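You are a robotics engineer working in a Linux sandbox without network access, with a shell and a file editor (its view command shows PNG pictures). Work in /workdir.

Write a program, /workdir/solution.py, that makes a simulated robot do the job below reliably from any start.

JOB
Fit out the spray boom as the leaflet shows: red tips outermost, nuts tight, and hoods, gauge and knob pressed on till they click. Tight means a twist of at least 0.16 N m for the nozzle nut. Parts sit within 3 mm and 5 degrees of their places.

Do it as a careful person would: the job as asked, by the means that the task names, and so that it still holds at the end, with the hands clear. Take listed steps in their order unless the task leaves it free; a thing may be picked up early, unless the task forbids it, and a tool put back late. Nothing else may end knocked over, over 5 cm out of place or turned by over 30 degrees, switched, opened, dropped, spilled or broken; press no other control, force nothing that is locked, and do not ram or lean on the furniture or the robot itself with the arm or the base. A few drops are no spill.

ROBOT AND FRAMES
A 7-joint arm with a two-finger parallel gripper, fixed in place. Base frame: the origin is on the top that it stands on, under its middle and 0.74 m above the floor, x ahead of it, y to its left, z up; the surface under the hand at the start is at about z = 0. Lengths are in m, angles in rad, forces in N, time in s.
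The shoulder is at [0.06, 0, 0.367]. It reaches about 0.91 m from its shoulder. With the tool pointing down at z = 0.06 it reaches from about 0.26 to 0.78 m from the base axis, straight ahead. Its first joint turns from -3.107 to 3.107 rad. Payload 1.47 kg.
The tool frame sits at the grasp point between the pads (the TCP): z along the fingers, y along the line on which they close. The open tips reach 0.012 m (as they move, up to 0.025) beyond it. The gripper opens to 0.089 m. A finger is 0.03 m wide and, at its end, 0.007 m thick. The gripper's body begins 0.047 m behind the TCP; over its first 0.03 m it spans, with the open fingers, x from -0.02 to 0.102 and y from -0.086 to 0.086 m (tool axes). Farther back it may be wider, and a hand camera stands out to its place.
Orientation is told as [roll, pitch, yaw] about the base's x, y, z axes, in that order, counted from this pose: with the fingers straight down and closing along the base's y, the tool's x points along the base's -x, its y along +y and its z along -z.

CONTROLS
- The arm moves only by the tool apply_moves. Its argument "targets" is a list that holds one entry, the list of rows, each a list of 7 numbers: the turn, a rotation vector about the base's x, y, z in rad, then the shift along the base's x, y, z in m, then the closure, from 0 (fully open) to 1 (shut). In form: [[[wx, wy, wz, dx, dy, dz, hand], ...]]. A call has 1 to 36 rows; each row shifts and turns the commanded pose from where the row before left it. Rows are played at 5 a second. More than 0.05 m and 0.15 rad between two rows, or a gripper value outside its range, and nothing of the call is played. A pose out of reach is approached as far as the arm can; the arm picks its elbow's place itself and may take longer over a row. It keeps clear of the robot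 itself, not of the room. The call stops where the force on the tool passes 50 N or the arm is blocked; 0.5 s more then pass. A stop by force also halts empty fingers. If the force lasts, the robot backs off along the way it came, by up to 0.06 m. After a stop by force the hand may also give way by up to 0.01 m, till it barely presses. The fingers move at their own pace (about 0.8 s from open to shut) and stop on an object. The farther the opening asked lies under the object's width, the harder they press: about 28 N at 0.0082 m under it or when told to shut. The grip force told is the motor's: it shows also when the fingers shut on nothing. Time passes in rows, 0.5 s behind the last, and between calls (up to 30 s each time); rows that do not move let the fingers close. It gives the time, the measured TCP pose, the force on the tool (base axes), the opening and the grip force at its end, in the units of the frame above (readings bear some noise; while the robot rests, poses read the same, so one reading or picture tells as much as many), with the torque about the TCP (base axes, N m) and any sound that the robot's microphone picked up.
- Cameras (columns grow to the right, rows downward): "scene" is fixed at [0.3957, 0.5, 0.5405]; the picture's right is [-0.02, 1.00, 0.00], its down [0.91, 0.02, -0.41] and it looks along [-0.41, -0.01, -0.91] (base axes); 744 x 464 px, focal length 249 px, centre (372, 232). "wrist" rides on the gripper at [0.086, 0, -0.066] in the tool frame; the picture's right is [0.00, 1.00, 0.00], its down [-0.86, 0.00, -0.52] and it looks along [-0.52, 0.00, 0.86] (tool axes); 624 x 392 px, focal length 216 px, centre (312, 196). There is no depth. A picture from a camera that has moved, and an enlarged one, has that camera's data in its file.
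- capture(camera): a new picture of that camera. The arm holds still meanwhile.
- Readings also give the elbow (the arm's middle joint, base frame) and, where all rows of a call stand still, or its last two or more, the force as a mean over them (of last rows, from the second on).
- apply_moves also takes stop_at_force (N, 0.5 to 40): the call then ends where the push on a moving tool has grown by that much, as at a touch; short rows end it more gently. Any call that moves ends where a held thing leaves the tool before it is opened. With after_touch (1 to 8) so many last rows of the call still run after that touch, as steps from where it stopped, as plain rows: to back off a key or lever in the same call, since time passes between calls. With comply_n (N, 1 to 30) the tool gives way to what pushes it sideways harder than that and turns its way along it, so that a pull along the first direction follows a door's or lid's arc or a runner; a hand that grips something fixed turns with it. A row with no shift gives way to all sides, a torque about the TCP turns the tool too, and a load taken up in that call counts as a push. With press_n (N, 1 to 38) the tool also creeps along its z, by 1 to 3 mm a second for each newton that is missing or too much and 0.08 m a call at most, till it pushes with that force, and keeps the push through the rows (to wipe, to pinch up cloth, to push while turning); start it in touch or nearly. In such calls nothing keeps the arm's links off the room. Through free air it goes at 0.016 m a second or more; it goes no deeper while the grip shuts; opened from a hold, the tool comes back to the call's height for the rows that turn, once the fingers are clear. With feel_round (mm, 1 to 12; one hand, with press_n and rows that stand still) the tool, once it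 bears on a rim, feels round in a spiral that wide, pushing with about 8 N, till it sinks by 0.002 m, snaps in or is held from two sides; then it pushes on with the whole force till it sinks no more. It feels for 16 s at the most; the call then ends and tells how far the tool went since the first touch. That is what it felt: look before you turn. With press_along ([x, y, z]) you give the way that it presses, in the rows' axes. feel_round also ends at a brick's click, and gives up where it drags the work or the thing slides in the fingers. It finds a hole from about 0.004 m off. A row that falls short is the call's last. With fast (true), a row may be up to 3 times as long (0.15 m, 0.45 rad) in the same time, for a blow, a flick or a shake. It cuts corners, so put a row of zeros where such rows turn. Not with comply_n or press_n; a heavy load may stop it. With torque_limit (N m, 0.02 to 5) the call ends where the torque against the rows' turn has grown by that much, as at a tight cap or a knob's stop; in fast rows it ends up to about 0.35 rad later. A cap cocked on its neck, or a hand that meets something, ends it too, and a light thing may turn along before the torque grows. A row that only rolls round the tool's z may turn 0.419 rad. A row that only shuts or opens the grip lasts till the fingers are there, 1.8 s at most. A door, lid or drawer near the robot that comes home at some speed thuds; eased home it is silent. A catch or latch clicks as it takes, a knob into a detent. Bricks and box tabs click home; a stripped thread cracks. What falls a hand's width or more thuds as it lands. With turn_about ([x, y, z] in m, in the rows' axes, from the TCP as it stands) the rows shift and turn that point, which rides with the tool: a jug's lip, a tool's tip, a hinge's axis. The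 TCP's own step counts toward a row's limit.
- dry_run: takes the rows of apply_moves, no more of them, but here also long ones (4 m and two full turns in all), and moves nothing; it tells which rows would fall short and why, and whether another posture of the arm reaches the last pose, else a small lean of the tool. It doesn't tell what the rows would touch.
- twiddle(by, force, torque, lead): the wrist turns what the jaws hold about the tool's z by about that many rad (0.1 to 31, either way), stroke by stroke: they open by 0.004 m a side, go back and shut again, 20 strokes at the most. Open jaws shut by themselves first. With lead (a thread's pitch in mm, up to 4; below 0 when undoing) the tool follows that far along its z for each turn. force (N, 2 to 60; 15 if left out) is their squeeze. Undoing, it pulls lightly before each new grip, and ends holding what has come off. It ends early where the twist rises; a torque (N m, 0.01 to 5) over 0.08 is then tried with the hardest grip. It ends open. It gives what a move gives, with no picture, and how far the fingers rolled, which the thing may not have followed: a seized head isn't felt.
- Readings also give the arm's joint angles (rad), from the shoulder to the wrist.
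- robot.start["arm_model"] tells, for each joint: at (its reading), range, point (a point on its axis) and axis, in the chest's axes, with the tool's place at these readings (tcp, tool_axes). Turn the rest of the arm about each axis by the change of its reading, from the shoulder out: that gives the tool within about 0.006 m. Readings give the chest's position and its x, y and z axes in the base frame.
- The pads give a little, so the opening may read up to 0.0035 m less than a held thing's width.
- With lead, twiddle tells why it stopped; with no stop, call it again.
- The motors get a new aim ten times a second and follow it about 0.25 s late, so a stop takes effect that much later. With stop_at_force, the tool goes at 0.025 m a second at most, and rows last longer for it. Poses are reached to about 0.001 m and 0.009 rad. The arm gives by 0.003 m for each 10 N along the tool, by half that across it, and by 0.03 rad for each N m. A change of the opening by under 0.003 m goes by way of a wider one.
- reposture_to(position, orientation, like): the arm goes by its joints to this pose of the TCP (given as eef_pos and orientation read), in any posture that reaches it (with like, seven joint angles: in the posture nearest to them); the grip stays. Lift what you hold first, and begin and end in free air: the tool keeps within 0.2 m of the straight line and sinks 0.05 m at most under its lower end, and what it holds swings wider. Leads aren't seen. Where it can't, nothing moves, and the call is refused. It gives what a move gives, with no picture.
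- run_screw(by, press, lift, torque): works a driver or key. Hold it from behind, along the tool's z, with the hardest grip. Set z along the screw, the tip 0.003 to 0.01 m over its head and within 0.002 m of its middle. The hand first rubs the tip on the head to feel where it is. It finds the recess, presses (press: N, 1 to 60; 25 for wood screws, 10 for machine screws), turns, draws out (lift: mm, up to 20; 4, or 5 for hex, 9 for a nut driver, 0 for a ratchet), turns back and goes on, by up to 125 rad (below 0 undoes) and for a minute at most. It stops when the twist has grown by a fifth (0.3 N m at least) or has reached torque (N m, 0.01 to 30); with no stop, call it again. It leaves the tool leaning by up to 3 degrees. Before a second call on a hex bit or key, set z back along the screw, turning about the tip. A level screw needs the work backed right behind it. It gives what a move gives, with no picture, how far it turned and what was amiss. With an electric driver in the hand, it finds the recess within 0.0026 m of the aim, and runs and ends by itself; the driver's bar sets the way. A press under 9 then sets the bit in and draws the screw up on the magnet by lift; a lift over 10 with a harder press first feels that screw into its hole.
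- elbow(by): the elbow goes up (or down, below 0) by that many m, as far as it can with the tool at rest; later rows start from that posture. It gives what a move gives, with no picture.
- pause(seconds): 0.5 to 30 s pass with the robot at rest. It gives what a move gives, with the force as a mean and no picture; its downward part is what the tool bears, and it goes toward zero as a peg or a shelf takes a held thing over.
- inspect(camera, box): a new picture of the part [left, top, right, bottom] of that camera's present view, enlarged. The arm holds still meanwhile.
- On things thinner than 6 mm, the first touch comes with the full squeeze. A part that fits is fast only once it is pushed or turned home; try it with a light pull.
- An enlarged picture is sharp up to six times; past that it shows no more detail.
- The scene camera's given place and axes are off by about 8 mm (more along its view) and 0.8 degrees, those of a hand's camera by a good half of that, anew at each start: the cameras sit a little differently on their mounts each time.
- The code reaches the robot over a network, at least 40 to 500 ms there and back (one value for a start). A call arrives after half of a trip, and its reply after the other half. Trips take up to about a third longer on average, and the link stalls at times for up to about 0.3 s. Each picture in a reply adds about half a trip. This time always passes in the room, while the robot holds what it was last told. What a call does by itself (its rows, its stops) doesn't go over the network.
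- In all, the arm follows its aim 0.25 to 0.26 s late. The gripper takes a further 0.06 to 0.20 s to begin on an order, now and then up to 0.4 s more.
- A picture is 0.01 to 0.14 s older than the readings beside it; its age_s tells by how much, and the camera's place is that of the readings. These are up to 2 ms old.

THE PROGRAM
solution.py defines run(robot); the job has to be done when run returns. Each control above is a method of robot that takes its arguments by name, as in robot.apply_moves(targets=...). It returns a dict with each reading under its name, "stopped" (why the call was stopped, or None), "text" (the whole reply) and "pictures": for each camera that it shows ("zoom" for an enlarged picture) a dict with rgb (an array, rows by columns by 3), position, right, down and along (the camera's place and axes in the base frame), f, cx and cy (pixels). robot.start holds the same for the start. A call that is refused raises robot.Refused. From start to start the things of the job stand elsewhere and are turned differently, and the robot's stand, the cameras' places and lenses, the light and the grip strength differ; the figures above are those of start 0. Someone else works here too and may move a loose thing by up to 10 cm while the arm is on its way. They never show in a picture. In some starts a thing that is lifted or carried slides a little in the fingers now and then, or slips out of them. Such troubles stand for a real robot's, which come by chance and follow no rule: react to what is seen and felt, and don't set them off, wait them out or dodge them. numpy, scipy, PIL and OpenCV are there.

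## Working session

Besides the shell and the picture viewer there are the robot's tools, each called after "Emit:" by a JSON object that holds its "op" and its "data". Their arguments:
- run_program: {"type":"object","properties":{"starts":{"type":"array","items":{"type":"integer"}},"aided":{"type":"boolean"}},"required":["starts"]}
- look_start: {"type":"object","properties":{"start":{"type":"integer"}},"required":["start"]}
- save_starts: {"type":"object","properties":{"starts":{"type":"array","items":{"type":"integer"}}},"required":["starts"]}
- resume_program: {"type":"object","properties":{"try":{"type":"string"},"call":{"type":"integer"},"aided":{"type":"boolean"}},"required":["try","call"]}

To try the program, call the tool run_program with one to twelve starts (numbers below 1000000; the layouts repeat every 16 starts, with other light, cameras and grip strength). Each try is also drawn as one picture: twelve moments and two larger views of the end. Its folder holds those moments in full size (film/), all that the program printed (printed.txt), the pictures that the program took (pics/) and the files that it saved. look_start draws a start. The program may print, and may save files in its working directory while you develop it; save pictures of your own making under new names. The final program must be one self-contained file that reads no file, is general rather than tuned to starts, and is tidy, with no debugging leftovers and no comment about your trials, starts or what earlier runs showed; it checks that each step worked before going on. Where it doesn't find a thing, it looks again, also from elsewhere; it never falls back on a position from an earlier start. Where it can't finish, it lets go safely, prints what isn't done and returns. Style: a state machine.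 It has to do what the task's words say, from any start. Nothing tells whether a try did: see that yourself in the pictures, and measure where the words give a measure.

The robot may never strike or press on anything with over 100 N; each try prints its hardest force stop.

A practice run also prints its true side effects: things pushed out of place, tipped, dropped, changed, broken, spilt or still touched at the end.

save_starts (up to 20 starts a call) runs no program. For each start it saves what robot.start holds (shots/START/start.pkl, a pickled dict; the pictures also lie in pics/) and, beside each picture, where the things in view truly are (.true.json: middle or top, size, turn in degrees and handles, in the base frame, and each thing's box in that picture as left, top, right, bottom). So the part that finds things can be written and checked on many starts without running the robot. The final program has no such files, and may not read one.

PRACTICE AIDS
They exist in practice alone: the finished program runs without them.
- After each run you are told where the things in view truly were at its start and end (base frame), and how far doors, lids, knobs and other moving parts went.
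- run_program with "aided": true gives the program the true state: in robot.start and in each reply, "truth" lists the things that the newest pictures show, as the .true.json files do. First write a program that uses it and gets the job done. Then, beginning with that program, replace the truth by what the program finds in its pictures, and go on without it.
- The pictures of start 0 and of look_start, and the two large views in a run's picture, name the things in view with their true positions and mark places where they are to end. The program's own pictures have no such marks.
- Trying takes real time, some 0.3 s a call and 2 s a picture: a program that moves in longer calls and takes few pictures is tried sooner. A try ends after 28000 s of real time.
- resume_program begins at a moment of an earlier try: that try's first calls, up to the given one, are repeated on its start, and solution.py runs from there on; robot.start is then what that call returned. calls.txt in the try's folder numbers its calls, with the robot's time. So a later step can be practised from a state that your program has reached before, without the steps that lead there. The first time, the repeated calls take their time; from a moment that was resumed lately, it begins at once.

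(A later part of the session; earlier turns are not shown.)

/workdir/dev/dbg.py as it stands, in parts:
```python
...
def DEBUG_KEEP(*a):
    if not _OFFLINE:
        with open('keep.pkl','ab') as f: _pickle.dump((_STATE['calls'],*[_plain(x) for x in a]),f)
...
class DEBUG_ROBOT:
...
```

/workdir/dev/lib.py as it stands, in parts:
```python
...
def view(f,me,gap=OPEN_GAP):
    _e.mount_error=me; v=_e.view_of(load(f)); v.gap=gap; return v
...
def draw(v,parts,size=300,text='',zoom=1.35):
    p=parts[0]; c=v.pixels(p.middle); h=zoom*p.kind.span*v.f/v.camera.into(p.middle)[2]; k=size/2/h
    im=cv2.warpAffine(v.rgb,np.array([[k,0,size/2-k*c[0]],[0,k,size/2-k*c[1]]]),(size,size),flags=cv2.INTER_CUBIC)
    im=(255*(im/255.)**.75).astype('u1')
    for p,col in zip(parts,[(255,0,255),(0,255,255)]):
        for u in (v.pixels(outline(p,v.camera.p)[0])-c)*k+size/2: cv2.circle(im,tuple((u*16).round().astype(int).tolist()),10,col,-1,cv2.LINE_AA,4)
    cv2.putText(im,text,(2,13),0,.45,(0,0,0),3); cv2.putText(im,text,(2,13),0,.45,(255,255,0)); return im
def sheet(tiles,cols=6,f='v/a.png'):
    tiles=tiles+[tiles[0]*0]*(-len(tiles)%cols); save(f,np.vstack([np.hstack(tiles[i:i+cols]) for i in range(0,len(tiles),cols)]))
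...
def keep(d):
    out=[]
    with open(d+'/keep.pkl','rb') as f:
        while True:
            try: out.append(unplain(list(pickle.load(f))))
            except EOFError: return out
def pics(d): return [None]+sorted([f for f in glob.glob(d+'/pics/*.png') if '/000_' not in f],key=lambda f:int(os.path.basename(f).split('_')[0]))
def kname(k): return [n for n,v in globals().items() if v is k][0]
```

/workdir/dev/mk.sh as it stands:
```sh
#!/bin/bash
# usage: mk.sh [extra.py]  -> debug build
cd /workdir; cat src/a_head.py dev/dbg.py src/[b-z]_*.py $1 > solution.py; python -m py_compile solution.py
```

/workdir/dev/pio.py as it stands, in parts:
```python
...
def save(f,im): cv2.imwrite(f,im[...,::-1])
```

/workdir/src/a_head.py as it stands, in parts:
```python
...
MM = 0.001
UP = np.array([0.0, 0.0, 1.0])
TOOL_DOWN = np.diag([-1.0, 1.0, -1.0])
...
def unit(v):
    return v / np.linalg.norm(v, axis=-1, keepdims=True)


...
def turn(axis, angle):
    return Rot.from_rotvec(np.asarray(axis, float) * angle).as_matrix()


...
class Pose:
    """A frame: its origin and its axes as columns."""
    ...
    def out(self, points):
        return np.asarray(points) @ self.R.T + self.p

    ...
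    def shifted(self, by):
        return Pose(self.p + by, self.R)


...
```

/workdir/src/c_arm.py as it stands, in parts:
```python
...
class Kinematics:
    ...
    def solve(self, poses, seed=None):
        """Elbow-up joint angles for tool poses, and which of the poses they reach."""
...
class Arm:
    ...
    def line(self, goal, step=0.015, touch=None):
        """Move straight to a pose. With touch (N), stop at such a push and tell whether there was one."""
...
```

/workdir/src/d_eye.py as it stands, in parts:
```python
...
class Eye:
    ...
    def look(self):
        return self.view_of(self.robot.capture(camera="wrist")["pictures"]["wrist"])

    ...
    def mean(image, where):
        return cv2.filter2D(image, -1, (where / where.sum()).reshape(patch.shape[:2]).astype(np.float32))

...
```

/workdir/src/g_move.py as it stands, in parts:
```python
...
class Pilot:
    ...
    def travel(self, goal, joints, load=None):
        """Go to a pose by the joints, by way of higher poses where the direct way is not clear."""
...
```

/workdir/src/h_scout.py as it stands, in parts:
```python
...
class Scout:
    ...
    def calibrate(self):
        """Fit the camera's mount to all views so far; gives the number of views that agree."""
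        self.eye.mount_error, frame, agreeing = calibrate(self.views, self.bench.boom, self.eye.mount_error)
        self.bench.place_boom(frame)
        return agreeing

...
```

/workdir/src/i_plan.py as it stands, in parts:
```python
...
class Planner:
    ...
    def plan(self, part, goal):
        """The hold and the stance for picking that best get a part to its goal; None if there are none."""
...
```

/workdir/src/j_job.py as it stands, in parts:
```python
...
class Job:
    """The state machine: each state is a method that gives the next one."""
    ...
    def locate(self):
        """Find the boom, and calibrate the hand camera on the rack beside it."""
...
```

```bash
cd /workdir; cp solution.py /tmp/sol014.py; grep -v '==\|search\|calibrate' runs/014_start7/log.txt | cut -c1-200 | head -100
```

```text
[4 7] cradle [ 0.382 -0.276  0.   ] -1.5882 1.1042
[22 34] leaflet [ 0.218 -0.105  0.09 ] 0.734
[22 34] point_camera no clear way for the arm [-1.072 -0.569  0.024  2.787 -0.119  0.667 -0.267] [-0.0772 -0.7841 -0.037   2.8926  0.2547  0.9868 -1.462 ]
[22 34] point_camera no clear way for the arm [-1.072 -0.569  0.024  2.787 -0.119  0.667 -0.267] [ 0.6172 -0.8636  0.0374  2.9387 -0.2377  0.9817  1.2906]
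[22 34] point_camera no clear way for the arm [-1.072 -0.569  0.024  2.787 -0.119  0.667 -0.267] [ 0.0944 -1.0034 -0.0262  3.0024  0.1488  0.9774  0.9056]
[22 34] point_camera no clear way for the arm [-1.072 -0.569  0.024  2.787 -0.119  0.667 -0.267] [ 0.1539 -0.7949 -0.0173  2.8777  0.1134  0.9625  1.3171]
[22 34] point_camera no clear way for the arm [-1.072 -0.569  0.024  2.787 -0.119  0.667 -0.267] [ 0.2617 -0.871  -0.0045  2.9242  0.0272  0.9461  2.0041]
[22 34] point_camera no clear way for the arm [-1.072 -0.569  0.024  2.787 -0.119  0.667 -0.267] [ 0.182  -0.6947 -0.0123  2.8112  0.0887  0.96    2.2181]
[22 34] point_camera no clear way for the arm [-1.072 -0.569  0.024  2.787 -0.119  0.667 -0.267] [-0.0214 -0.7459 -0.0327  2.8587  0.2347  0.9938  0.2056]
[22 34] point_camera no clear way for the arm [-1.072 -0.569  0.024  2.787 -0.119  0.667 -0.267] [-0.1684 -0.7387 -0.0443  2.876   0.3285  1.0153 -0.34  ]
[22 34] point_camera no clear way for the arm [-1.072 -0.569  0.024  2.787 -0.119  0.667 -0.267] [ 0.5077 -0.9428  0.0283  2.9765 -0.1644  0.9546  2.5583]
[22 34] point_camera no clear way for the arm [-1.072 -0.569  0.024  2.787 -0.119  0.667 -0.267] [ 0.3764 -0.8315  0.0114  2.9029 -0.0706  0.9424  2.7059]
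[34 56] refused [-1.496 -0.466  0.007  2.67  -0.276  1.016  1.986] [-1.3727 -1.0972  0.0296  2.9898 -0.2058  1.3474  2.0114]
[50 78] fit post 2 [ 0.171  -0.2794  0.054 ] 0.7748 
[50 78] seat nozzle 1 [-0.1104  0.0509 -0.0006]
[56 85] fit post 2 [ 0.311  -0.2794  0.054 ] 0.7573 
[56 85] seat nozzle 2 [-0.1243  0.0704 -0.0006]
[62 92] fit post 2 [ 0.451  -0.2793  0.054 ] 0.7898 
[62 92] seat nozzle 3 [-0.0797  0.171  -0.0008]
[68 98] fit post 2 [ 0.591  -0.2793  0.054 ] 0.787 
[68 98] seat nozzle 4 [-0.1133  0.1499 -0.0009]
[74 105] fit post 2 [ 0.3807 -0.2793  0.0487] 0.6948 
[74 105] seat tee [-0.4338  0.1638 -0.0006]
[80 111] fit post 2 [ 0.381  -0.3591  0.0525] 0.6625 
[80 111] seat tap [-0.1312  0.4238  0.0002]
[80 111] STEP strainer nozzle 1 1
[87 120] fit strainer 2 [ 0.4761 -0.2238  0.0125] 0.7819 err [ 1.1  0.2 -0.5] tilt 0/0
[87 120] plan strainer 0.25
[87 120] PLAN strainer -> nozzle 1 tilt 0->0 slant 0 foot [ 0.   0.  18.6] hc 0.04 lean 0 play 12 cost 0.20
[92 126] fit strainer 1 [ 0.4761 -0.2239  0.0125] 0.7644 err [ 1.1  0.1 -0.5] tilt 0/0
[97 134] pick miss [-0.4314 -0.8491  0.3042]
[98 136] gap 0.0165 0.0166 [-0.4314 -0.8491  0.2042]
[104 142] HELD true-guess (tool) [-0.1  0.2 -0. ] tilt 0
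[104 142] in hand [ 0.6296 -0.6416  0.0507] [0.327  0.0573 0.0003] 0.504 err [ 1.1 -0.3 -0.1] tilt 0/0
[104 142] fit post 1 [ 0.171  -0.2797  0.054 ] 0.6965 
[104 142] seat nozzle 1 [ 0.016  -0.2676 -0.0001]
[105 145] insert miss [-0.1031  0.0607  0.3474]
[108 148] insert miss [-0.3031 -0.1393  0.1474]
[109 151] foot 0.0479 [ 0.4969 -0.5393] [-0.7, 0.5, 1.0]
[112 155] fit strainer 1 [ 0.1718 -0.2801  0.0601] 0.7646 err [ 0.8 -0.1  0.1] tilt 0/0
[112 155] judge [  0.8057  -0.5014 -19.3816] 0.346
[118 164] proud 0.1849 [-0.2, 0.4, 0.4]
[119 166] STEP strainer nozzle 2 1
[126 172] fit strainer 2 [ 0.6516 -0.2451  0.0125] 0.796 err [ 0.6  0.9 -0.5] tilt 0/0
[126 172] plan strainer 0.3727
[126 172] PLAN strainer -> nozzle 2 tilt 0->0 slant 0 foot [ 0.   0.  18.6] hc 0.04 lean 0 play 12 cost 0.33
[131 177] fit strainer 1 [ 0.6514 -0.245   0.0125] 0.7345 err [ 0.4  1.  -0.5] tilt 0/0
[133 182] pick miss [-0.0523 -0.4585 -0.1956]
[134 184] gap 0.0156 0.0166 [-0.0523 -0.4585 -0.0956]
[140 190] HELD true-guess (tool) [ 0.3 -0.  -0.6] tilt 1
[140 190] in hand [-1.418  -1.0085  0.0164] [-0.008   0.8227  0.0059] 0.699 err [-0.4  1.9 -0.6] tilt 1/1
[140 190] fit post 1 [ 0.3112 -0.2793  0.054 ] 0.7011 
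[140 190] seat nozzle 2 [ 0.1821  0.1331 -0.    ]
[143 194] insert miss [ 0.3327  0.3014 -0.217 ]
[147 198] insert miss [0.2327 0.4014 0.283 ]
[148 200] foot 0.066 [ 1.4327 -0.7986] [-0.5, 0.4, 0.6]
[148 200] !! feel strainer 0.066
[149 206]   > apply_moves stopped in row 3: it sank and bears again, or is held from two sides; the commanded pose is now the measured one None
[149 206] feel 0]]
stopped in row 3: it sank and bears again, or is held from two sides; the commanded pose is now the measured one
[149 206] foot 0.0582 [-1.6673  1.8014]
[152 209] fit strainer 1 [ 0.3086 -0.275   0.0705] 0.2216 err [ 56.6 -14.   48.5] tilt 1/84
[158 215] fit strainer 2 [ 0.3135 -0.2812  0.0587] 0.5912 err [ 61.5 -20.2  36.7] tilt 8/84
[158 215] judge [  3.9838  -2.6422 -20.6882] 8.3922
[158 215] !! perched strainer
[158 215] STEP strainer nozzle 2 2
[158 215] plan strainer 1.852
[158 215] PLAN strainer -> nozzle 2 tilt 8->0 slant 0 foot [ 0.   0.  18.6] hc 0.04 lean 8 play 12 cost 1.36
[163 243] fit strainer 1 [ 0.3121 -0.2822  0.0587] 0.5005 err [ 60.1 -21.2  36.7] tilt 8/84
[165 248] pick miss [ 0.4958  0.3047 -0.1305]
[166 249] gap 0.0194 0.0166 [ 0.3958  0.3047 -0.0305]
[166 249] TROUBLE Unable('the part is not between the fingers') [ 0.3083 -0.2801  0.0894] 0.0194
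[166 249] !! pick strainer Unable('the part is not between the fingers')
[168 252] STEP strainer nozzle 2 4
[175 258] fit strainer 2 [ 0.5893 -0.0363  0.0125] 0.7528 err [ 0.3  0.7 -0.5] tilt 0/0
[175 258] plan strainer 0.5516
[175 258] PLAN strainer -> nozzle 2 tilt 0->0 slant 0 foot [ 0.   0.  18.6] hc 0.04 lean 0 play 12 cost 0.00
[180 262] fit strainer 1 [ 0.5894 -0.0362  0.0125] 0.6944 err [ 0.4  0.8 -0.5] tilt 0/0
[185 270] pick miss [0.5595 0.3303 1.004 ]
[186 271] gap 0.0162 0.0166 [0.4595 0.2303 0.904 ]
[191 276] HELD true-guess (tool) [-1.  -0.1 -0.6] tilt 1
[191 276] in hand [-1.7922 -0.4663  0.0457] [ 0.6119 -0.4115  0.0047] 0.6288 err [ 0.3  0.8 -0.6] tilt 1/1
[191 276] fit post 1 [ 0.3111 -0.2796  0.054 ] 0.7167 
[191 276] seat nozzle 2 [-0.0513 -0.3517 -0.    ]
[195 282] insert miss [-0.5345 -0.2457 -0.4446]
[199 286] insert miss [ 1.3655 -0.6457  0.7554]
[200 289] foot 0.0477 [ 0.0655 -0.2457] [0.3, 0.1, 0.2]
[203 292] fit strainer 1 [ 0.3118 -0.2806  0.0602] 0.7926 err [0.8 0.4 0.2] tilt 0/0
[203 292] judge [  0.7413  -0.9921 -19.296 ] 0.3254
[209 303] proud 0.2849 [-0.1, 0.4, 0.2]
[210 305] STEP strainer nozzle 3 1
[217 311] fit strainer 2 [ 0.6947 -0.3168  0.0125] 0.753 err [ 0.7  0.2 -0.5] tilt 0/0
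[217 311] plan strainer 0.0492
[217 311] PLAN strainer -> nozzle 3 tilt 0->0 slant 0 foot [ 0.   0.  18.6] hc 0.04 lean 0 play 12 cost 0.00
[222 316] fit strainer 1 [ 0.6948 -0.3167  0.0125] 0.7337 err [ 0.8  0.3 -0.5] tilt 0/0
[226 322] pick miss [0.0092 0.3361 0.4053]
[227 323] gap 0.0156 0.0166 [0.1092 0.0361 0.7053]
[232 329] HELD true-guess (tool) [-0.8  0.3 -0.2] tilt 1
[232 329] in hand [-0.6412 -1.0648  0.0469] [-0.0438  0.3161  0.0008] 0.6007 err [ 0.9  1.  -0.2] tilt 0/1
[232 329] fit post 1 [ 0.4514 -0.2796  0.054 ] 0.7339 
```

View /workdir/runs/014_start38/film.png

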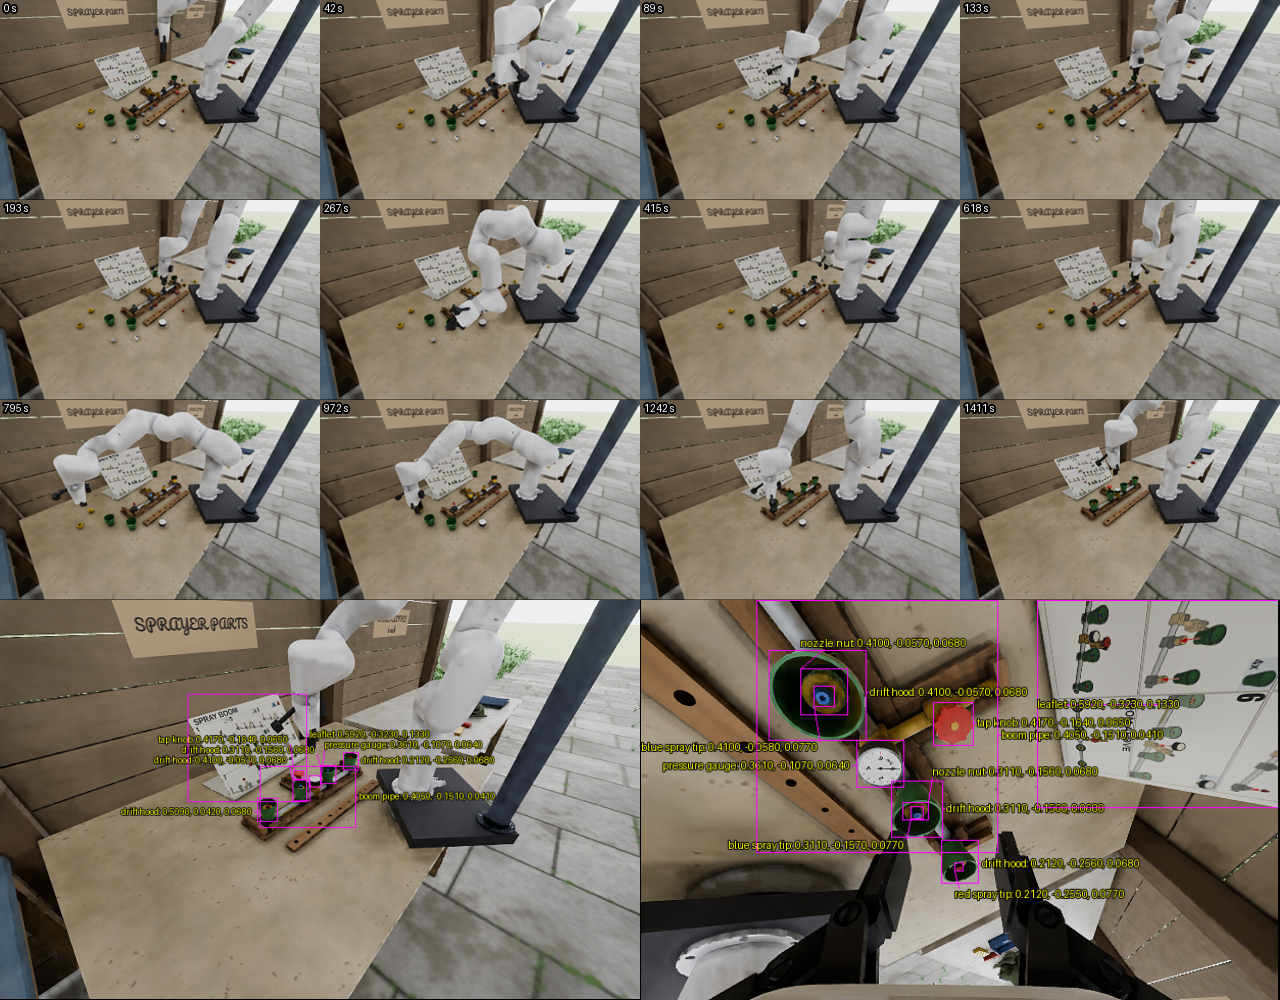

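```bash
cd /workdir; for s in 0 38 7; do echo start $s; grep -h 'PLAN\|HELD\|in hand\|\] foot\|\] gap\|proud\|screw\|TROUB\|snap' runs/014_start$s/log.txt | sed 's/^\[[0-9 ]*\] //' | awk '/^PLAN/{printf "\n%s %s sl%s ", $2,$3,$(NF-13)$(NF-12);next} /^HELD/{sub(/HELD true-guess \(tool\)/,"T");printf "%s ",$0;next} /^in hand/{sub(/in hand/,"F"); sub(/err.*/,"");printf "%s ",$0;next} /^gap/{printf "g%s ",$2;next} /^foot/{printf "f%s ",$2;next} /^proud/{printf "p%s ",$2;next} /^screw/{printf "scr%s ",$2;next} /snap/{printf "snap ";next} {printf "%s ", substr($0,1,30)}' | sed -E 's/([0-9]\.[0-9])[0-9]{2,3}([] ])/\1\2/g; s/  +/ /g'; echo; done
cat > dev/t14.py <<'E'
from lib import *
tiles=[]
for d in sys.argv[2:]:
    F=pics(d)
    for e in keep(d):
        if e[1] in('map','state'): me=e[3]
        if e[1]=='held' and kname(e[2].kind) in sys.argv[1]:
            v=view(F[e[3][0]['call']],me,e[3][0]['gap']); tiles.append(draw(v,[e[2],e[5]],330,f'{d[-2:]} {e[0]} {e[4]:.2f}'))
sheet(tiles[:15],5)
E
python dev/t14.py STRAINER,BLUE_TIP runs/014_start{7,0,38}
```

```text
start 0

strainer -> sl0foot g0.0 T [-0.4 -0.1 -0.1] tilt 0 F [-0.5 0.5 0.0] [ 0.1 -0.6 0.0] 0.6 f0.0 p0.1 
strainer -> sl0foot g0.0 T [ 1. -0.2 -0.2] tilt 0 F [0.6 0.6 0.0] [ 0.4 -0.4 0.0] 0.63 f0.0 p0.2 
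strainer -> sl0foot g0.0 T [0.8 0.3 0.1] tilt 1 F [ 0.3 1.1 -0.0] [ 0.4 -0.2 0.0] 0.7 f0.0 p0.4 
strainer -> slslant12 g0.0 T [ 1. -0.1 -0. ] tilt 1 F [0.1 0.5 0.0] [ 0.3 -0.5 0.0] 0.6 f0.0 p0.0 
red tip slslant0 g0.0 T [-0.4 -0. 0.4] tilt 1 F [0.0 0.8 0.0] [ 0.07 -0.2 0.0] 0.7 f0.0 p0.4 
blue tip slslant0 g0.0 TROUBLE Slipped() [ 0.3 -0. 
blue tip slslant0 g0.0 T [-1.2 0.1 -0.1] tilt 1 F [-0.8 1.0 0.0 ] [0.1 0.1 0.0] 0.7 f0.0 p0.6 TROUBLE Unable('no way to grip TROUBLE Unable('no way to grip TROUBLE Unable('no way to grip TROUBLE Unable('no way to grip TROUBLE Unable('no way to grip TROUBLE Unable('no way to grip 
start 38

strainer -> sl0foot g0.0 T [ 0.9 0.3 -0.2] tilt 1 F [-0.2 0.7 0.0] [0.0 0.2 0.0] 0.6 f0.0 p0.1 
strainer -> sl0foot g0.0 T [ 1.3 0.2 -0.1] tilt 0 F [0.3 0.4 0.0] [-0.4 -0.5 0.0] 0.6 f0.0 p0.3 
strainer -> sl0foot g0.0 T [ 0.8 0. -0.3] tilt 0 F [-0.3 0.3 0.0] [-0.3 -0.1 0.0] 0.6 f0.0 p0.2 
strainer -> sl0foot g0.0 T [ 1. -0.2 -0.2] tilt 0 F [-0.2 -0.1 0.0] [ 0.2 0.0 -0. ] 0.6 f0.0 p0.1 
red tip slslant0 g0.0 T [ 1.5 0.5 -0.1] tilt 0 F [1.0 1.0 0.0] [0.2 0.4 0.0] 0.8 f0.0 p0.4 
blue tip slslant0 g0.0 T [ 0.8 0. -0.5] tilt 0 F [-0.4 0.67 0.0] [0.2 0.0 0.0] 0.8 f0.0 p0.4 
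blue tip slslant0 g0.0 T [-0. -0.2 -0.2] tilt 1 F [-1.2 0.4 0.0] [-0.1 0.4 0.0] 0.8 f0.0 p0.5 
red tip sl-24foot g0.0 T [ 1.2 -0.1 -0.4] tilt 1 F [-0.6 0.1 0.3] [ 0.6 0.0 -0.2] 0.7 f0.0 p0.3 
nut -> slslant0 g0.0 T [-0.5 0.3 -0.5] tilt 0 F [-2.5 0.6 0.0] [-0.4 -0.3 0.0] 0.6 f0.0 f0.0 scr18.5 scr0.1 p0.9 
nut -> slslant0 g0.0 T [-0.7 0.6 -0. ] tilt 0 F [-2.4 0.7 0.0] [ 0.1 -0.2 0.0] 0.6 f0.0 scr18.5 scr1.7 p0.4 
nut -> slslant6 g0.0 TROUBLE Unable('the part is no 
nut -> slslant12 g0.0 T [ 0.6 -0. 0.2] tilt 0 F [-0.1 0.2 0.0] [1.6 0.0 0.3] 0.7 f0.0 scr19.3 scr0.6 p0.5 
nut -> slslant0 g0.0 T [ 1.7 -0.5 0.3] tilt 0 F [-0.2 0.0 0.0] [-0.1 -0.1 0.0] 0.6 f0.0 scr19.1 scr0.0 p0.9 
hood -> sl0foot g0.0 T [-0.9 0.2 -0.8] tilt 0 F [-1.1 0.6 -0.0] [-0.2 -0.0 -0.0] 0.8 snap f0.0 f0.0 
hood -> sl0foot g0.0 T [-0.6 0.1 0.2] tilt 0 F [-1.1 0.5 -0.0] [-0.1 -0.0 -0.0] 0.8 snap f0.0 f0.0 
hood -> sl0foot g0.0 T [0.8 0.2 0.4] tilt 0 F [ 0.2 0.2 -0.0] [-0.1 -0.1 0.0] 0.8 snap f0.0 f0.0 
hood -> sl0foot g0.0 T [ 1. 0.3 -0.1] tilt 0 F [ 0.4 -0.2 -0.0] [-0.1 -0.2 0.0] 0.8 snap f0.0 f0.0 
gauge -> sl0foot g0.0 T [ 1.5 -0.4 -0.3] tilt 1 F [-0.1 -0.0 -0.1] [0.4 0.5 0.0] 0.7 snap f0.0 f0.0 
knob -> slslant-18 TROUBLE Unable('no clear way f 
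knob -> slslant-18 g0.0 TROUBLE Unable('no clear way f T [ 0. -0.3 -0.6] tilt 2 F [ 0.2 1.0 -0.0] [ 0.2 0.1 -0.0] 0.6 
knob -> slslant0 g0.0 F [-0.9 0.9 0.0] [-0.1 -0.1 0.0 ] 0.6 snap f0.0 f0.0 
start 7

strainer -> sl0foot g0.0 T [-0.1 0.2 -0. ] tilt 0 F [ 0.6 -0.6 0.0] [0.3 0.0 0.0] 0.5 f0.0 p0.1 
strainer -> sl0foot g0.0 T [ 0.3 -0. -0.6] tilt 1 F [-1.4 -1.0 0.0] [-0.0 0.8 0.0] 0.6 f0.0 f0.0 
strainer -> sl0foot g0.0 TROUBLE Unable('the part is no 
strainer -> sl0foot g0.0 T [-1. -0.1 -0.6] tilt 1 F [-1.7 -0.4 0.0] [ 0.6 -0.4 0.0] 0.6 f0.0 p0.2 
strainer -> sl0foot g0.0 T [-0.8 0.3 -0.2] tilt 1 F [-0.6 -1.0 0.0] [-0.0 0.3 0.0] 0.6 f0.0 p0.4 
```

View /workdir/v/a.png

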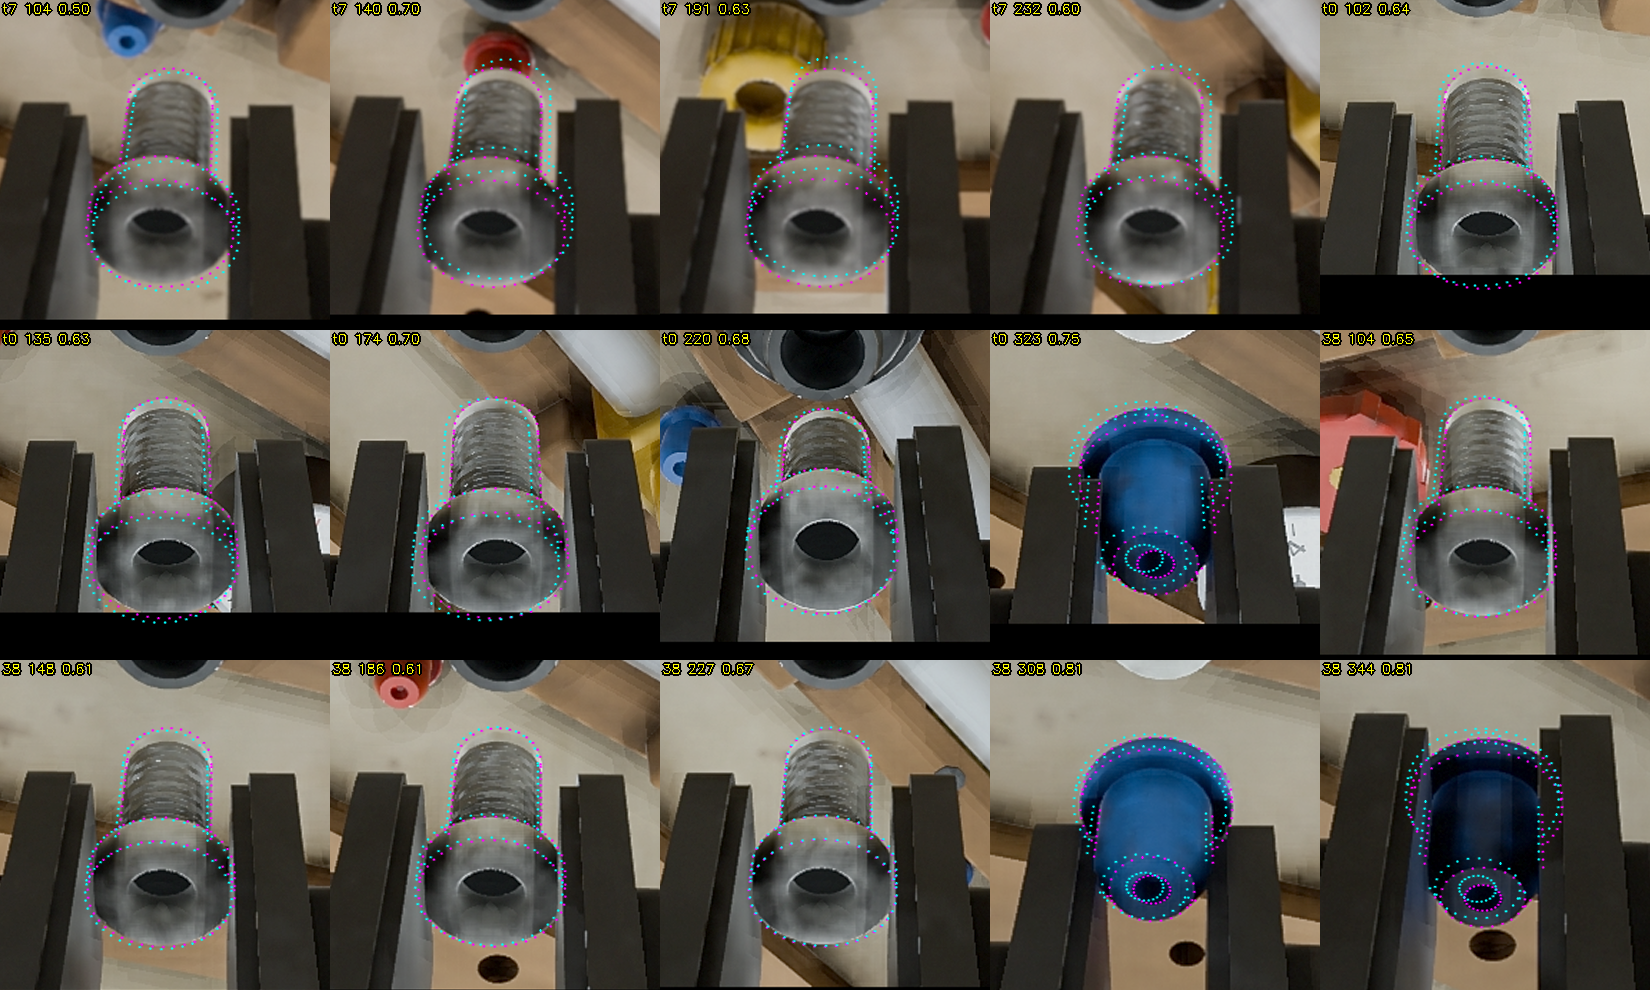

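```bash
cd /workdir
grep -h calibrate runs/014_*/log.txt | cut -c1-330
cat > dev/e9.py <<'E'
def run(robot):
    robot=DEBUG_ROBOT(robot); j=Job(robot); j.locate(); arm=j.arm; B=j.bench; sc=j.scout
    V=[]
    for h in (.13,.2,.3):
        for y in (.16,.0):
            for roll in (2.6,1.3,0,-1.3,-2.6):
                # tool straight down, the rack in front of the fingers
                p=B.boom.out([-.115,y,h-.066+.03]); az=np.arctan2(p[1],p[0]-.06)
                pose=Pose(p,turn(UP,az-roll-np.pi)@TOOL_DOWN); (q,),(ok,)=j.pilot.kinematics.solve([pose])
                if h==.13: pose=pose.shifted(.025*UP)
                try: j.pilot.travel(pose,q); arm.line(pose)
                except Unable as e: print(e); continue
                v=j.eye.look(); DEBUG_KEEP('view',v.picture['call'],arm.pose,arm.joints,pose)
    DEBUG_KEEP('cal',B,j.eye.mount_error)
    p=B.boom.out([0,.07,.14]); az=np.arctan2(p[1],p[0]-.06)
    pose=Pose(p,turn(UP,az-np.pi)@TOOL_DOWN); (q,),(ok,)=j.pilot.kinematics.solve([pose]); j.pilot.travel(pose,q); arm.line(pose)
    def rec(tag): DEBUG_KEEP(tag,arm.aim,arm.pose,arm.joints)
    for i in range(4): arm.line(arm.aim); rec('still')
    for tag,d,n in (('z-',[0,0,-.25],40),('z+',[0,0,.25],40),('x+',[.25,0,0],20),('x-',[-.25,0,0],20),('y+',[0,.25,0],20),('y-',[0,-.25,0],20),('Z-',[0,0,-2.5],4),('Z+',[0,0,2.5],4)):
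        for i in range(n): arm.line(arm.aim.shifted(np.array(d)*MM)); rec(tag)
    for i in range(4): arm.line(arm.aim.shifted(-.0025*UP),step=.0005,touch=3); rec('G-')
E
dev/mk.sh dev/e9.py
```

```text
[16 25] calibrate [  1.08  -2.87   0.57   4.35   2.43   6.22 330.46 279.21  -0.82] [(9, 0.07), (5, 0.11), (8, 0.04), (7, 0.06), (8, 0.09)]
[44 59] calibrate [  0.99  -2.81   0.48   4.57   2.99   5.86 330.51 279.24  -0.13] [(9, 0.07), (5, 0.12), (8, 0.04), (7, 0.06), (8, 0.15), (9, 0.1), (8, 0.07), (5, 0.07), (5, 0.03), (6, 0.12), (1, 0.13), (5, 0.04), (6, 0.07)]
[18 25] calibrate [   4.98   -0.75   -3.25   -3.21   -7.6    -9.32  359.67 -106.42 -783.74] [(9, 0.04), (5, 0.03), (8, 0.03), (5, 0.17), (8, 0.08)]
[45 60] calibrate [   4.58   -0.6    -3.     -2.52   -6.33   -6.88  359.31 -106.5  -785.95] [(9, 0.14), (5, 0.08), (8, 0.07), (5, 0.17), (8, 0.05), (9, 0.11), (6, 0.19), (5, 0.06), (7, 0.08), (6, 0.04), (1, 0.09), (1, 0.35), (6, 0.03)]
[16 26] calibrate [    7.33    -0.18    -3.45    -3.93    -0.48   -12.34   381.09  -279.48 -1570.53] [(3, 0.09), (5, 0.07), (6, 0.05), (7, 0.06), (8, 0.11)]
[44 70] calibrate [    7.12    -0.2     -3.33    -3.86     0.23   -11.87   381.09  -279.48 -1570.78] [(3, 0.08), (5, 0.04), (6, 0.08), (7, 0.09), (8, 0.14), (4, 0.11), (6, 0.04), (4, 0.04), (3, 0.23), (6, 0.18)]
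```

Emit:
{"op": "run_program", "data": {"starts": [7], "aided": true}}

```text
start 7: the program ran to its end; ended at 339 s after 284 calls; force stops 0; side effects: none; picture: runs/015_start7/film.png
truly, at the start (base frame, m): gauze strainer middle [0.694, -0.317, 0.013], turned -177.0 degrees; red spray tip middle [0.107, -0.365, 0.01], turned 79.0 degrees; gauze strainer middle [0.475, -0.224, 0.013], turned 179.0 degrees; blue spray tip middle [0.525, -0.061, 0.01], turned -149.0 degrees; gauze strainer middle [0.651, -0.246, 0.013], turned 2.0 degrees; gauze strainer middle [0.589, -0.037, 0.013], turned 121.0 degrees; red spray tip middle [0.273, -0.229, 0.01], turned -60.0 degrees; nozzle nut middle [0.78, -0.129, 0.011], turned 21.0 degrees; drift hood middle [0.653, -0.174, 0.025], turned 148.0 degrees; nozzle nut middle [0.331, -0.216, 0.011], turned -161.0 degrees; drift hood middle [0.682, -0.396, 0.025], turned -47.0 degrees; nozzle nut middle [0.091, -0.263, 0.011], turned -139.0 degrees; drift hood middle [0.018, -0.412, 0.025], turned -33.0 degrees; nozzle nut middle [-0.058, -0.182, 0.011], turned 12.0 degrees; drift hood middle [0.009, -0.32, 0.025], turned -108.0 degrees; pressure gauge middle [0.397, -0.082, 0.018], turned -25.0 degrees
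truly, at the end (base frame, m): gauze strainer middle [0.694, -0.317, 0.013], turned -177.0 degrees; red spray tip middle [0.107, -0.365, 0.01], turned 79.0 degrees; gauze strainer middle [0.475, -0.224, 0.013], turned 179.0 degrees; blue spray tip middle [0.525, -0.061, 0.01], turned -149.0 degrees; gauze strainer middle [0.651, -0.246, 0.013], turned 2.0 degrees; blue spray tip middle [0.166, -0.233, 0.01], turned 178.0 degrees; gauze strainer middle [0.589, -0.037, 0.013], turned 121.0 degrees; red spray tip middle [0.273, -0.229, 0.01], turned -60.0 degrees; nozzle nut middle [0.78, -0.129, 0.011], turned 21.0 degrees; drift hood middle [0.653, -0.174, 0.025], turned 148.0 degrees; nozzle nut middle [0.331, -0.216, 0.011], turned -161.0 degrees; drift hood middle [0.682, -0.396, 0.025], turned -47.0 degrees; nozzle nut middle [0.091, -0.263, 0.011], turned -139.0 degrees; drift hood middle [0.018, -0.412, 0.025], turned -33.0 degrees; nozzle nut middle [-0.058, -0.182, 0.011], turned 12.0 degrees; drift hood middle [0.009, -0.32, 0.025], turned -108.0 degrees
```

```bash
cd /workdir; cat > dev/t15.py <<'E'
from lib import *
K=keep('runs/015_start7'); R=[e for e in K if e[1] not in('view','cal')]
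E_=np.array([(e[3].p-e[2].p)*1e3 for e in R]); Q=np.array([e[4] for e in R]); W=np.array([Rot.from_matrix(e[3].R@e[2].R.T).as_rotvec()*1e3 for e in R])
im=np.full((900,1400,3),255,'u1'); n=len(R)
def plot(Y,y0,k):
    cv2.line(im,(0,y0),(1400,y0),(180,180,180))
    for c,y in zip([(255,0,0),(0,160,0),(0,0,255),(0,0,0),(255,0,255),(0,180,180),(200,130,0)],Y.T):
        cv2.polylines(im,[np.int32(np.c_[np.arange(n)*1400/n,y0-y*k])],False,c,1,cv2.LINE_AA)
plot(E_,130,70); plot(W,340,12); plot((Q-Q[0])*1e3,680,7)
for s in (-1,1): cv2.line(im,(0,130+70*s),(1400,130+70*s),(220,220,220))
for i,e in enumerate(R):
    if i==0 or e[1]!=R[i-1][1]: cv2.putText(im,e[1],(int(i*1400/n),12+12*(i%3)),0,.45,(0,0,0)); cv2.line(im,(int(i*1400/n),0),(int(i*1400/n),900),(200,200,200))
save('v/a.png',im); print(E_.std(0),E_.mean(0),R[0][2].p); print(E_[:4],Q[:4])
E
python dev/t15.py
```

```text
[0.4953 0.6355 0.8946] [-0.1085 -0.1803 -0.525 ] [ 0.4512 -0.2793  0.14  ]
[[-0.1216 -0.3973 -0.4   ]
 [-0.1216 -0.3973 -0.4   ]
 [-0.1216 -0.3973 -0.4   ]
 [-0.1216 -0.3973 -0.4   ]] [[-0.597  0.342 -0.024  2.199  0.012  0.602 -0.012]
 [-0.597  0.342 -0.024  2.199  0.012  0.602 -0.012]
 [-0.597  0.342 -0.024  2.199  0.012  0.602 -0.012]
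 [-0.597  0.342 -0.024  2.199  0.012  0.602 -0.012]]
```

View /workdir/v/a.png

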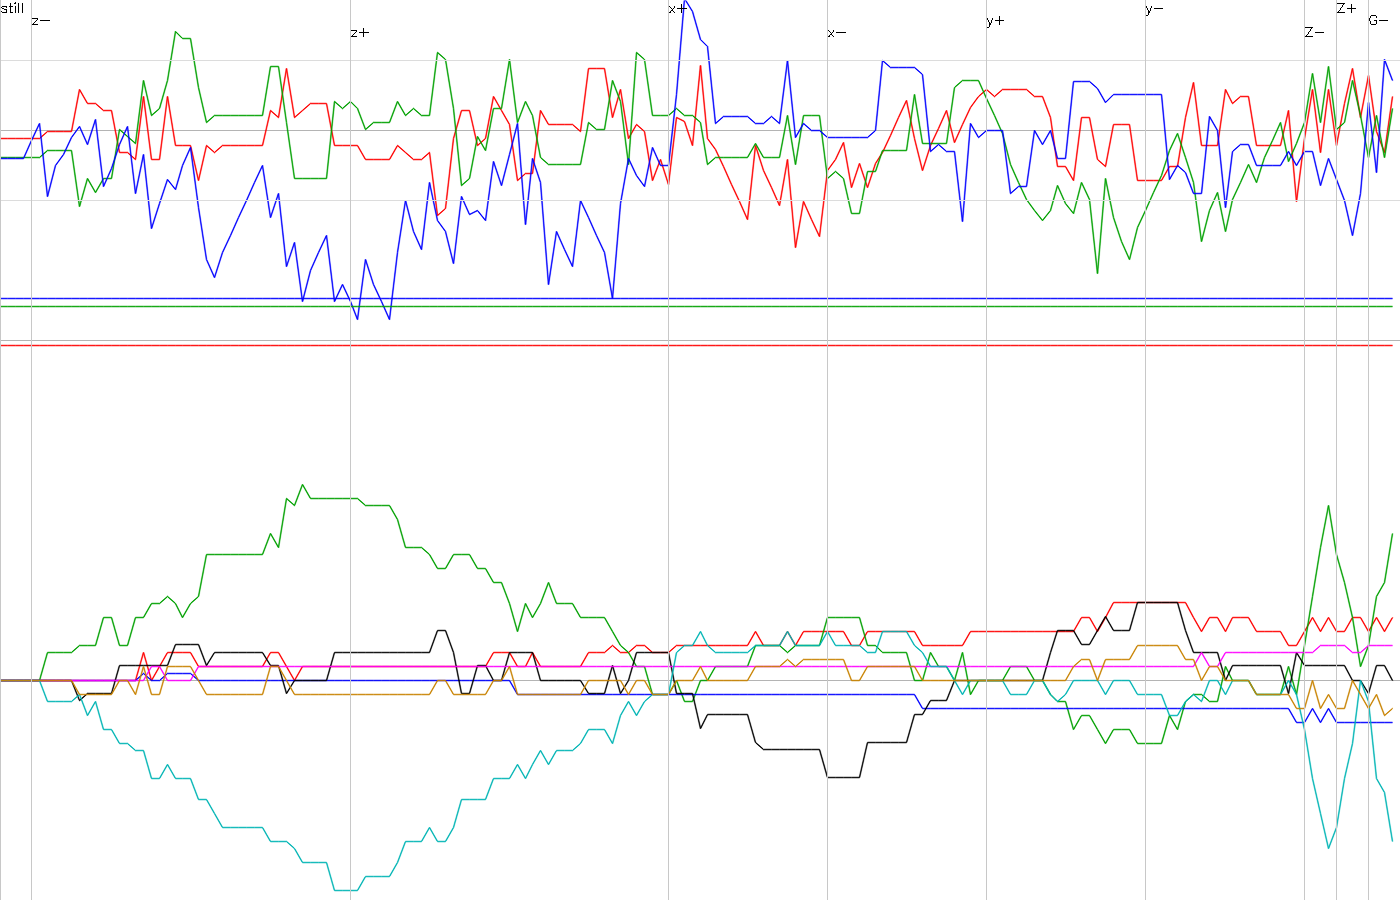

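```bash
cd /workdir; cat >> dev/t15.py <<'E'
for i in list(range(3,44))+list(range(84,104)): print(R[i][1],((R[i][2].p-R[0][2].p)*1e3).round(2),((R[i][3].p-R[0][2].p)*1e3).round(1),(Q[i]*1e3).round().astype(int))
E
python dev/t15.py | tail -61; tail -5 runs/015_start7/calls.txt | cut -c1-400
```

```text
still [0. 0. 0.] [-0.1 -0.4 -0.4] [-597  342  -24 2199   12  602  -12]
z- [ 0.    0.   -0.25] [-0.1 -0.4 -0.4] [-597  342  -24 2199   12  602  -12]
z- [ 0.   0.  -0.5] [-0.1 -0.4 -0.4] [-597  342  -24 2199   12  602  -12]
z- [ 0.    0.   -0.75] [-0.  -0.3 -1.7] [-597  346  -24 2199   12  599  -12]
z- [ 0.  0. -1.] [-0.  -0.3 -1.5] [-597  346  -24 2199   12  599  -12]
z- [ 0.    0.   -1.25] [-0.  -0.3 -1.6] [-597  346  -24 2199   12  599  -12]
z- [ 0.   0.  -1.5] [-0.  -0.3 -1.6] [-597  346  -24 2199   12  599  -12]
z- [ 0.    0.   -1.75] [ 0.6 -1.1 -1.7] [-597  347  -24 2196   12  600  -14]
z- [ 0.  0. -2.] [ 0.4 -0.7 -2.2] [-597  347  -24 2197   12  597  -14]
z- [ 0.    0.   -2.25] [ 0.4 -0.9 -2.1] [-597  347  -24 2197   12  599  -14]
z- [ 0.   0.  -2.5] [ 0.3 -0.7 -3.3] [-597  351  -24 2197   12  595  -14]
z- [ 0.    0.   -2.75] [ 0.3 -0.7 -3.3] [-597  351  -24 2197   12  595  -14]
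z- [ 0.  0. -3.] [-0.3  0.  -3.2] [-597  347  -24 2201   12  593  -12]
z- [ 0.    0.   -3.25] [-0.3 -0.1 -3.2] [-597  347  -24 2201   12  593  -12]
z- [ 0.   0.  -3.5] [-0.4 -0.2 -4.4] [-597  351  -24 2201   12  592  -14]
z- [ 0.    0.   -3.75] [ 0.5  0.7 -4.1] [-593  351  -23 2201   12  592  -10]
z- [ 0.  0. -4.] [-0.4  0.2 -5.4] [-597  353  -24 2201   14  588  -14]
z- [ 0.    0.   -4.25] [-0.4  0.3 -5.3] [-595  353  -24 2201   14  588  -14]
z- [ 0.   0.  -4.5] [ 0.5  0.7 -5.2] [-593  354  -23 2201   12  590  -10]
z- [ 0.    0.   -4.75] [-0.2  1.4 -5.6] [-593  353  -23 2204   12  588  -10]
z- [ 0.  0. -5.] [-0.2  1.3 -5.5] [-593  351  -23 2204   12  588  -10]
z- [ 0.    0.   -5.25] [-0.2  1.3 -5.5] [-593  353  -23 2204   12  588  -10]
z- [ 0.   0.  -5.5] [-0.7  0.6 -6.6] [-595  354  -24 2204   14  585  -12]
z- [ 0.    0.   -5.75] [-0.2  0.1 -7.6] [-595  360  -24 2201   14  585  -14]
z- [ 0.  0. -6.] [-0.3  0.2 -8.1] [-595  360  -24 2203   14  583  -14]
z- [ 0.    0.   -6.25] [-0.2  0.2 -8. ] [-595  360  -24 2203   14  581  -14]
z- [ 0.   0.  -6.5] [-0.2  0.2 -8. ] [-595  360  -24 2203   14  581  -14]
z- [ 0.    0.   -6.75] [-0.2  0.2 -8. ] [-595  360  -24 2203   14  581  -14]
z- [ 0.  0. -7.] [-0.2  0.2 -8. ] [-595  360  -24 2203   14  581  -14]
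z- [ 0.    0.   -7.25] [-0.2  0.2 -8. ] [-595  360  -24 2203   14  581  -14]
z- [ 0.   0.  -7.5] [-0.2  0.2 -8. ] [-595  360  -24 2203   14  581  -14]
z- [ 0.    0.   -7.75] [ 0.3  0.9 -9. ] [-593  363  -24 2201   14  579  -10]
z- [ 0.  0. -8.] [ 0.2  0.9 -8.9] [-593  361  -24 2201   14  579  -10]
z- [ 0.    0.   -8.25] [  0.9   0.1 -10.2] [-595  368  -24 2197   14  579  -12]
z- [ 0.   0.  -8.5] [  0.2  -0.7 -10.1] [-597  367  -24 2199   14  578  -14]
z- [ 0.    0.   -8.75] [  0.3  -0.7 -11.2] [-595  370  -24 2199   14  576  -14]
z- [ 0.  0. -9.] [  0.4  -0.7 -11. ] [-595  368  -24 2199   14  576  -14]
z- [ 0.    0.   -9.25] [  0.4  -0.7 -11. ] [-595  368  -24 2199   14  576  -14]
z- [ 0.   0.  -9.5] [  0.4  -0.7 -11. ] [-595  368  -24 2199   14  576  -14]
z- [ 0.    0.   -9.75] [ -0.2   0.4 -12.2] [-595  368  -24 2203   14  572  -14]
z- [  0.   0. -10.] [ -0.2   0.3 -12.2] [-595  368  -24 2203   14  572  -14]
x+ [0.25 0.   0.  ] [-0.5  0.2 -0.5] [-593  340  -26 2203   14  600  -14]
x+ [0.5 0.  0. ] [0.7 0.3 0.5] [-592  342  -26 2197   14  606  -12]
x+ [0.75 0.   0.  ] [0.9 0.2 1.9] [-592  339  -26 2197   14  607  -12]
x+ [1. 0. 0.] [0.8 0.2 1.7] [-592  339  -26 2197   14  607  -12]
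x+ [1.25 0.   0.  ] [2.2 0.1 1.3] [-592  342  -26 2192   14  609  -10]
x+ [1.5 0.  0. ] [ 1.4 -0.5  1.2] [-592  342  -26 2194   14  607  -12]
x+ [1.75 0.   0.  ] [ 1.5 -0.4  0.1] [-592  344  -26 2194   14  606  -12]
x+ [2. 0. 0.] [ 1.5 -0.4  0.2] [-592  344  -26 2194   14  606  -12]
x+ [2.25 0.   0.  ] [ 1.5 -0.4  0.2] [-592  344  -26 2194   14  606  -12]
x+ [2.5 0.  0. ] [ 1.5 -0.4  0.2] [-592  344  -26 2194   14  606  -12]
x+ [2.75 0.   0.  ] [ 1.5 -0.4  0.2] [-592  344  -26 2194   14  606  -12]
x+ [3. 0. 0.] [ 2.8 -0.2  0.1] [-590  347  -26 2190   14  607  -10]
x+ [3.25 0.   0.  ] [ 2.7 -0.4  0.1] [-592  347  -26 2189   14  607  -10]
x+ [3.5 0.  0. ] [ 2.7 -0.4  0.2] [-592  347  -26 2189   14  607  -10]
x+ [3.75 0.   0.  ] [ 2.7 -0.4  0.1] [-592  347  -26 2189   14  607  -10]
x+ [4. 0. 0.] [3.6 0.2 1. ] [-590  346  -26 2189   14  609   -9]
x+ [4.25 0.   0.  ] [ 2.6 -0.5 -0.1] [-592  347  -26 2189   14  607  -10]
x+ [4.5 0.  0. ] [3.5 0.2 0.1] [-590  347  -26 2189   14  607   -9]
x+ [4.75 0.   0.  ] [3.5 0.2 0. ] [-590  347  -26 2189   14  607   -9]
x+ [5. 0. 0.] [3.5 0.2 0. ] [-590  347  -26 2189   14  607   -9]
280 330.9 s apply_moves
281 333.0 s apply_moves
282 334.9 s apply_moves
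283 336.9 s apply_moves
284 338.8 s apply_moves
```

```bash
cd /workdir; cat > dev/t15.py <<'E'
from lib import *
K=keep('runs/015_start7'); R=[e for e in K if e[1] not in('view','cal')]
A=np.array([e[2].p for e in R]); P=np.array([e[3].p for e in R])
A2=A[0]+np.vstack([[0,0,0],np.cumsum([[round(float(v),4) for v in d] for d in np.diff(A,axis=0)],0)])
E_=(P-A2)*1e3; print(E_.mean(0),E_.std(0),abs(E_).max(0)); rad=unit(A[0]*[1,1,0]-[.06,0,0]); print((E_@rad).std(),(E_@np.cross(UP,rad)).std())
for t in dict.fromkeys(e[1] for e in R): m=[e[1]==t for e in R]; print(t,E_[m].mean(0).round(2),E_[m].std(0).round(2))
V=[e for e in K if e[1]=='view']
print(np.array([(e[3].p-e[5].p)*1e3 for e in V]).std(0),np.array([Rot.from_matrix(e[3].R@e[5].R.T).as_rotvec()*1e3 for e in V]).std(0))
_,_,B,me=[e for e in K if e[1]=='cal'][0]; F=pics('runs/015_start7')
views=[view(F[e[2]],me) for e in V]; first=[view(f,me) for f in F[1:6]]
for name,vs in (('first',first),('low',views[:10]),('mid',views[10:20]),('high',views[20:]),('all',first+views),('first+low',first+views[:5])):
    print(name); calibrate(vs,B.boom,me)
E
python dev/t15.py | cut -c1-420
```

```text
[ 0.0051 -0.0666 -0.0705] [0.4412 0.5308 0.6229] [1.2216 1.4027 2.1   ]
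0.5087518174066774 0.46652125521837434
still [-0.12 -0.4  -0.4 ] [0. 0. 0.]
z- [-0.    0.02  0.04] [0.34 0.63 0.46]
z+ [-0.11  0.14 -0.35] [0.47 0.49 0.66]
x+ [-0.09 -0.13  0.42] [0.46 0.31 0.62]
x- [ 0.3  -0.22  0.12] [0.27 0.57 0.58]
y+ [ 0.08 -0.42  0.08] [0.47 0.43 0.52]
y- [-0.14 -0.19 -0.33] [0.48 0.43 0.45]
Z- [ 0.18  0.48 -0.45] [0.41 0.38 0.21]
Z+ [ 0.3   0.25 -1.03] [0.4  0.27 0.29]
G- [ 0.23 -0.07  0.37] [0.43 0.33 0.6 ]
[0.2776 0.2466 0.229 ] [2.4766 1.8884 2.124 ]
first
  # calibrate [    7.82    -0.69    -3.41    -5.59    -2.46   -13.2    381.22  -279.38 -1569.72] [(2, 0.16), (5, 0.25), (6, 0.08), (7, 0.03), (8, 0.03)]
low
  # calibrate [    6.94    -0.49    -3.35    -5.31     1.03   -11.77   380.93  -279.42 -1570.63] [(4, 0.14), (6, 0.06), (5, 0.05), (4, 0.06), (5, 0.17), (6, 0.19), (9, 0.12), (6, 0.06), (6, 0.16), (8, 0.11)]
mid
  # calibrate [    7.45    -0.26    -3.42    -4.02    -1.15   -11.83   381.    -279.33 -1571.22] [(4, 0.08), (7, 0.09), (4, 0.06), (6, 0.05), (5, 0.09), (6, 0.1), (9, 0.07), (5, 0.07), (7, 0.07), (9, 0.07)]
high
  # calibrate [    6.47     1.11    -2.9      0.38     1.61   -10.46   381.1   -279.35 -1571.92] [(4, 0.06), (9, 0.05), (3, 0.11), (4, 0.08), (5, 0.04), (4, 0.07), (9, 0.05), (4, 0.08), (5, 0.08), (7, 0.06)]
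all
  # calibrate [    7.34    -0.12    -3.35    -3.42    -0.72   -11.8    381.    -279.34 -1571.28] [(2, 0.26), (5, 0.13), (6, 0.12), (7, 0.12), (8, 0.09), (4, 0.05), (6, 0.13), (5, 0.13), (4, 0.04), (5, 0.19), (6, 0.12), (9, 0.27), (6, 0.11), (6, 0.26), (8, 0.2), (4, 0.07), (7, 0.12), (4, 0.08), (6, 0.06), (5, 0.1), (6, 0.1), (9, 0.07), (5, 0.08), (7, 0.08), (9, 0.08), (4, 0.14), (9, 0.11), (3, 0.07), (4, 0.05), (5, 0.
first+low
  # calibrate [    7.43    -0.2     -3.46    -3.93    -1.25   -10.81   380.83  -279.16 -1572.26] [(2, 0.3), (5, 0.17), (6, 0.05), (7, 0.05), (8, 0.15), (4, 0.06), (6, 0.14), (5, 0.11), (4, 0.01), (5, 0.13)]
```

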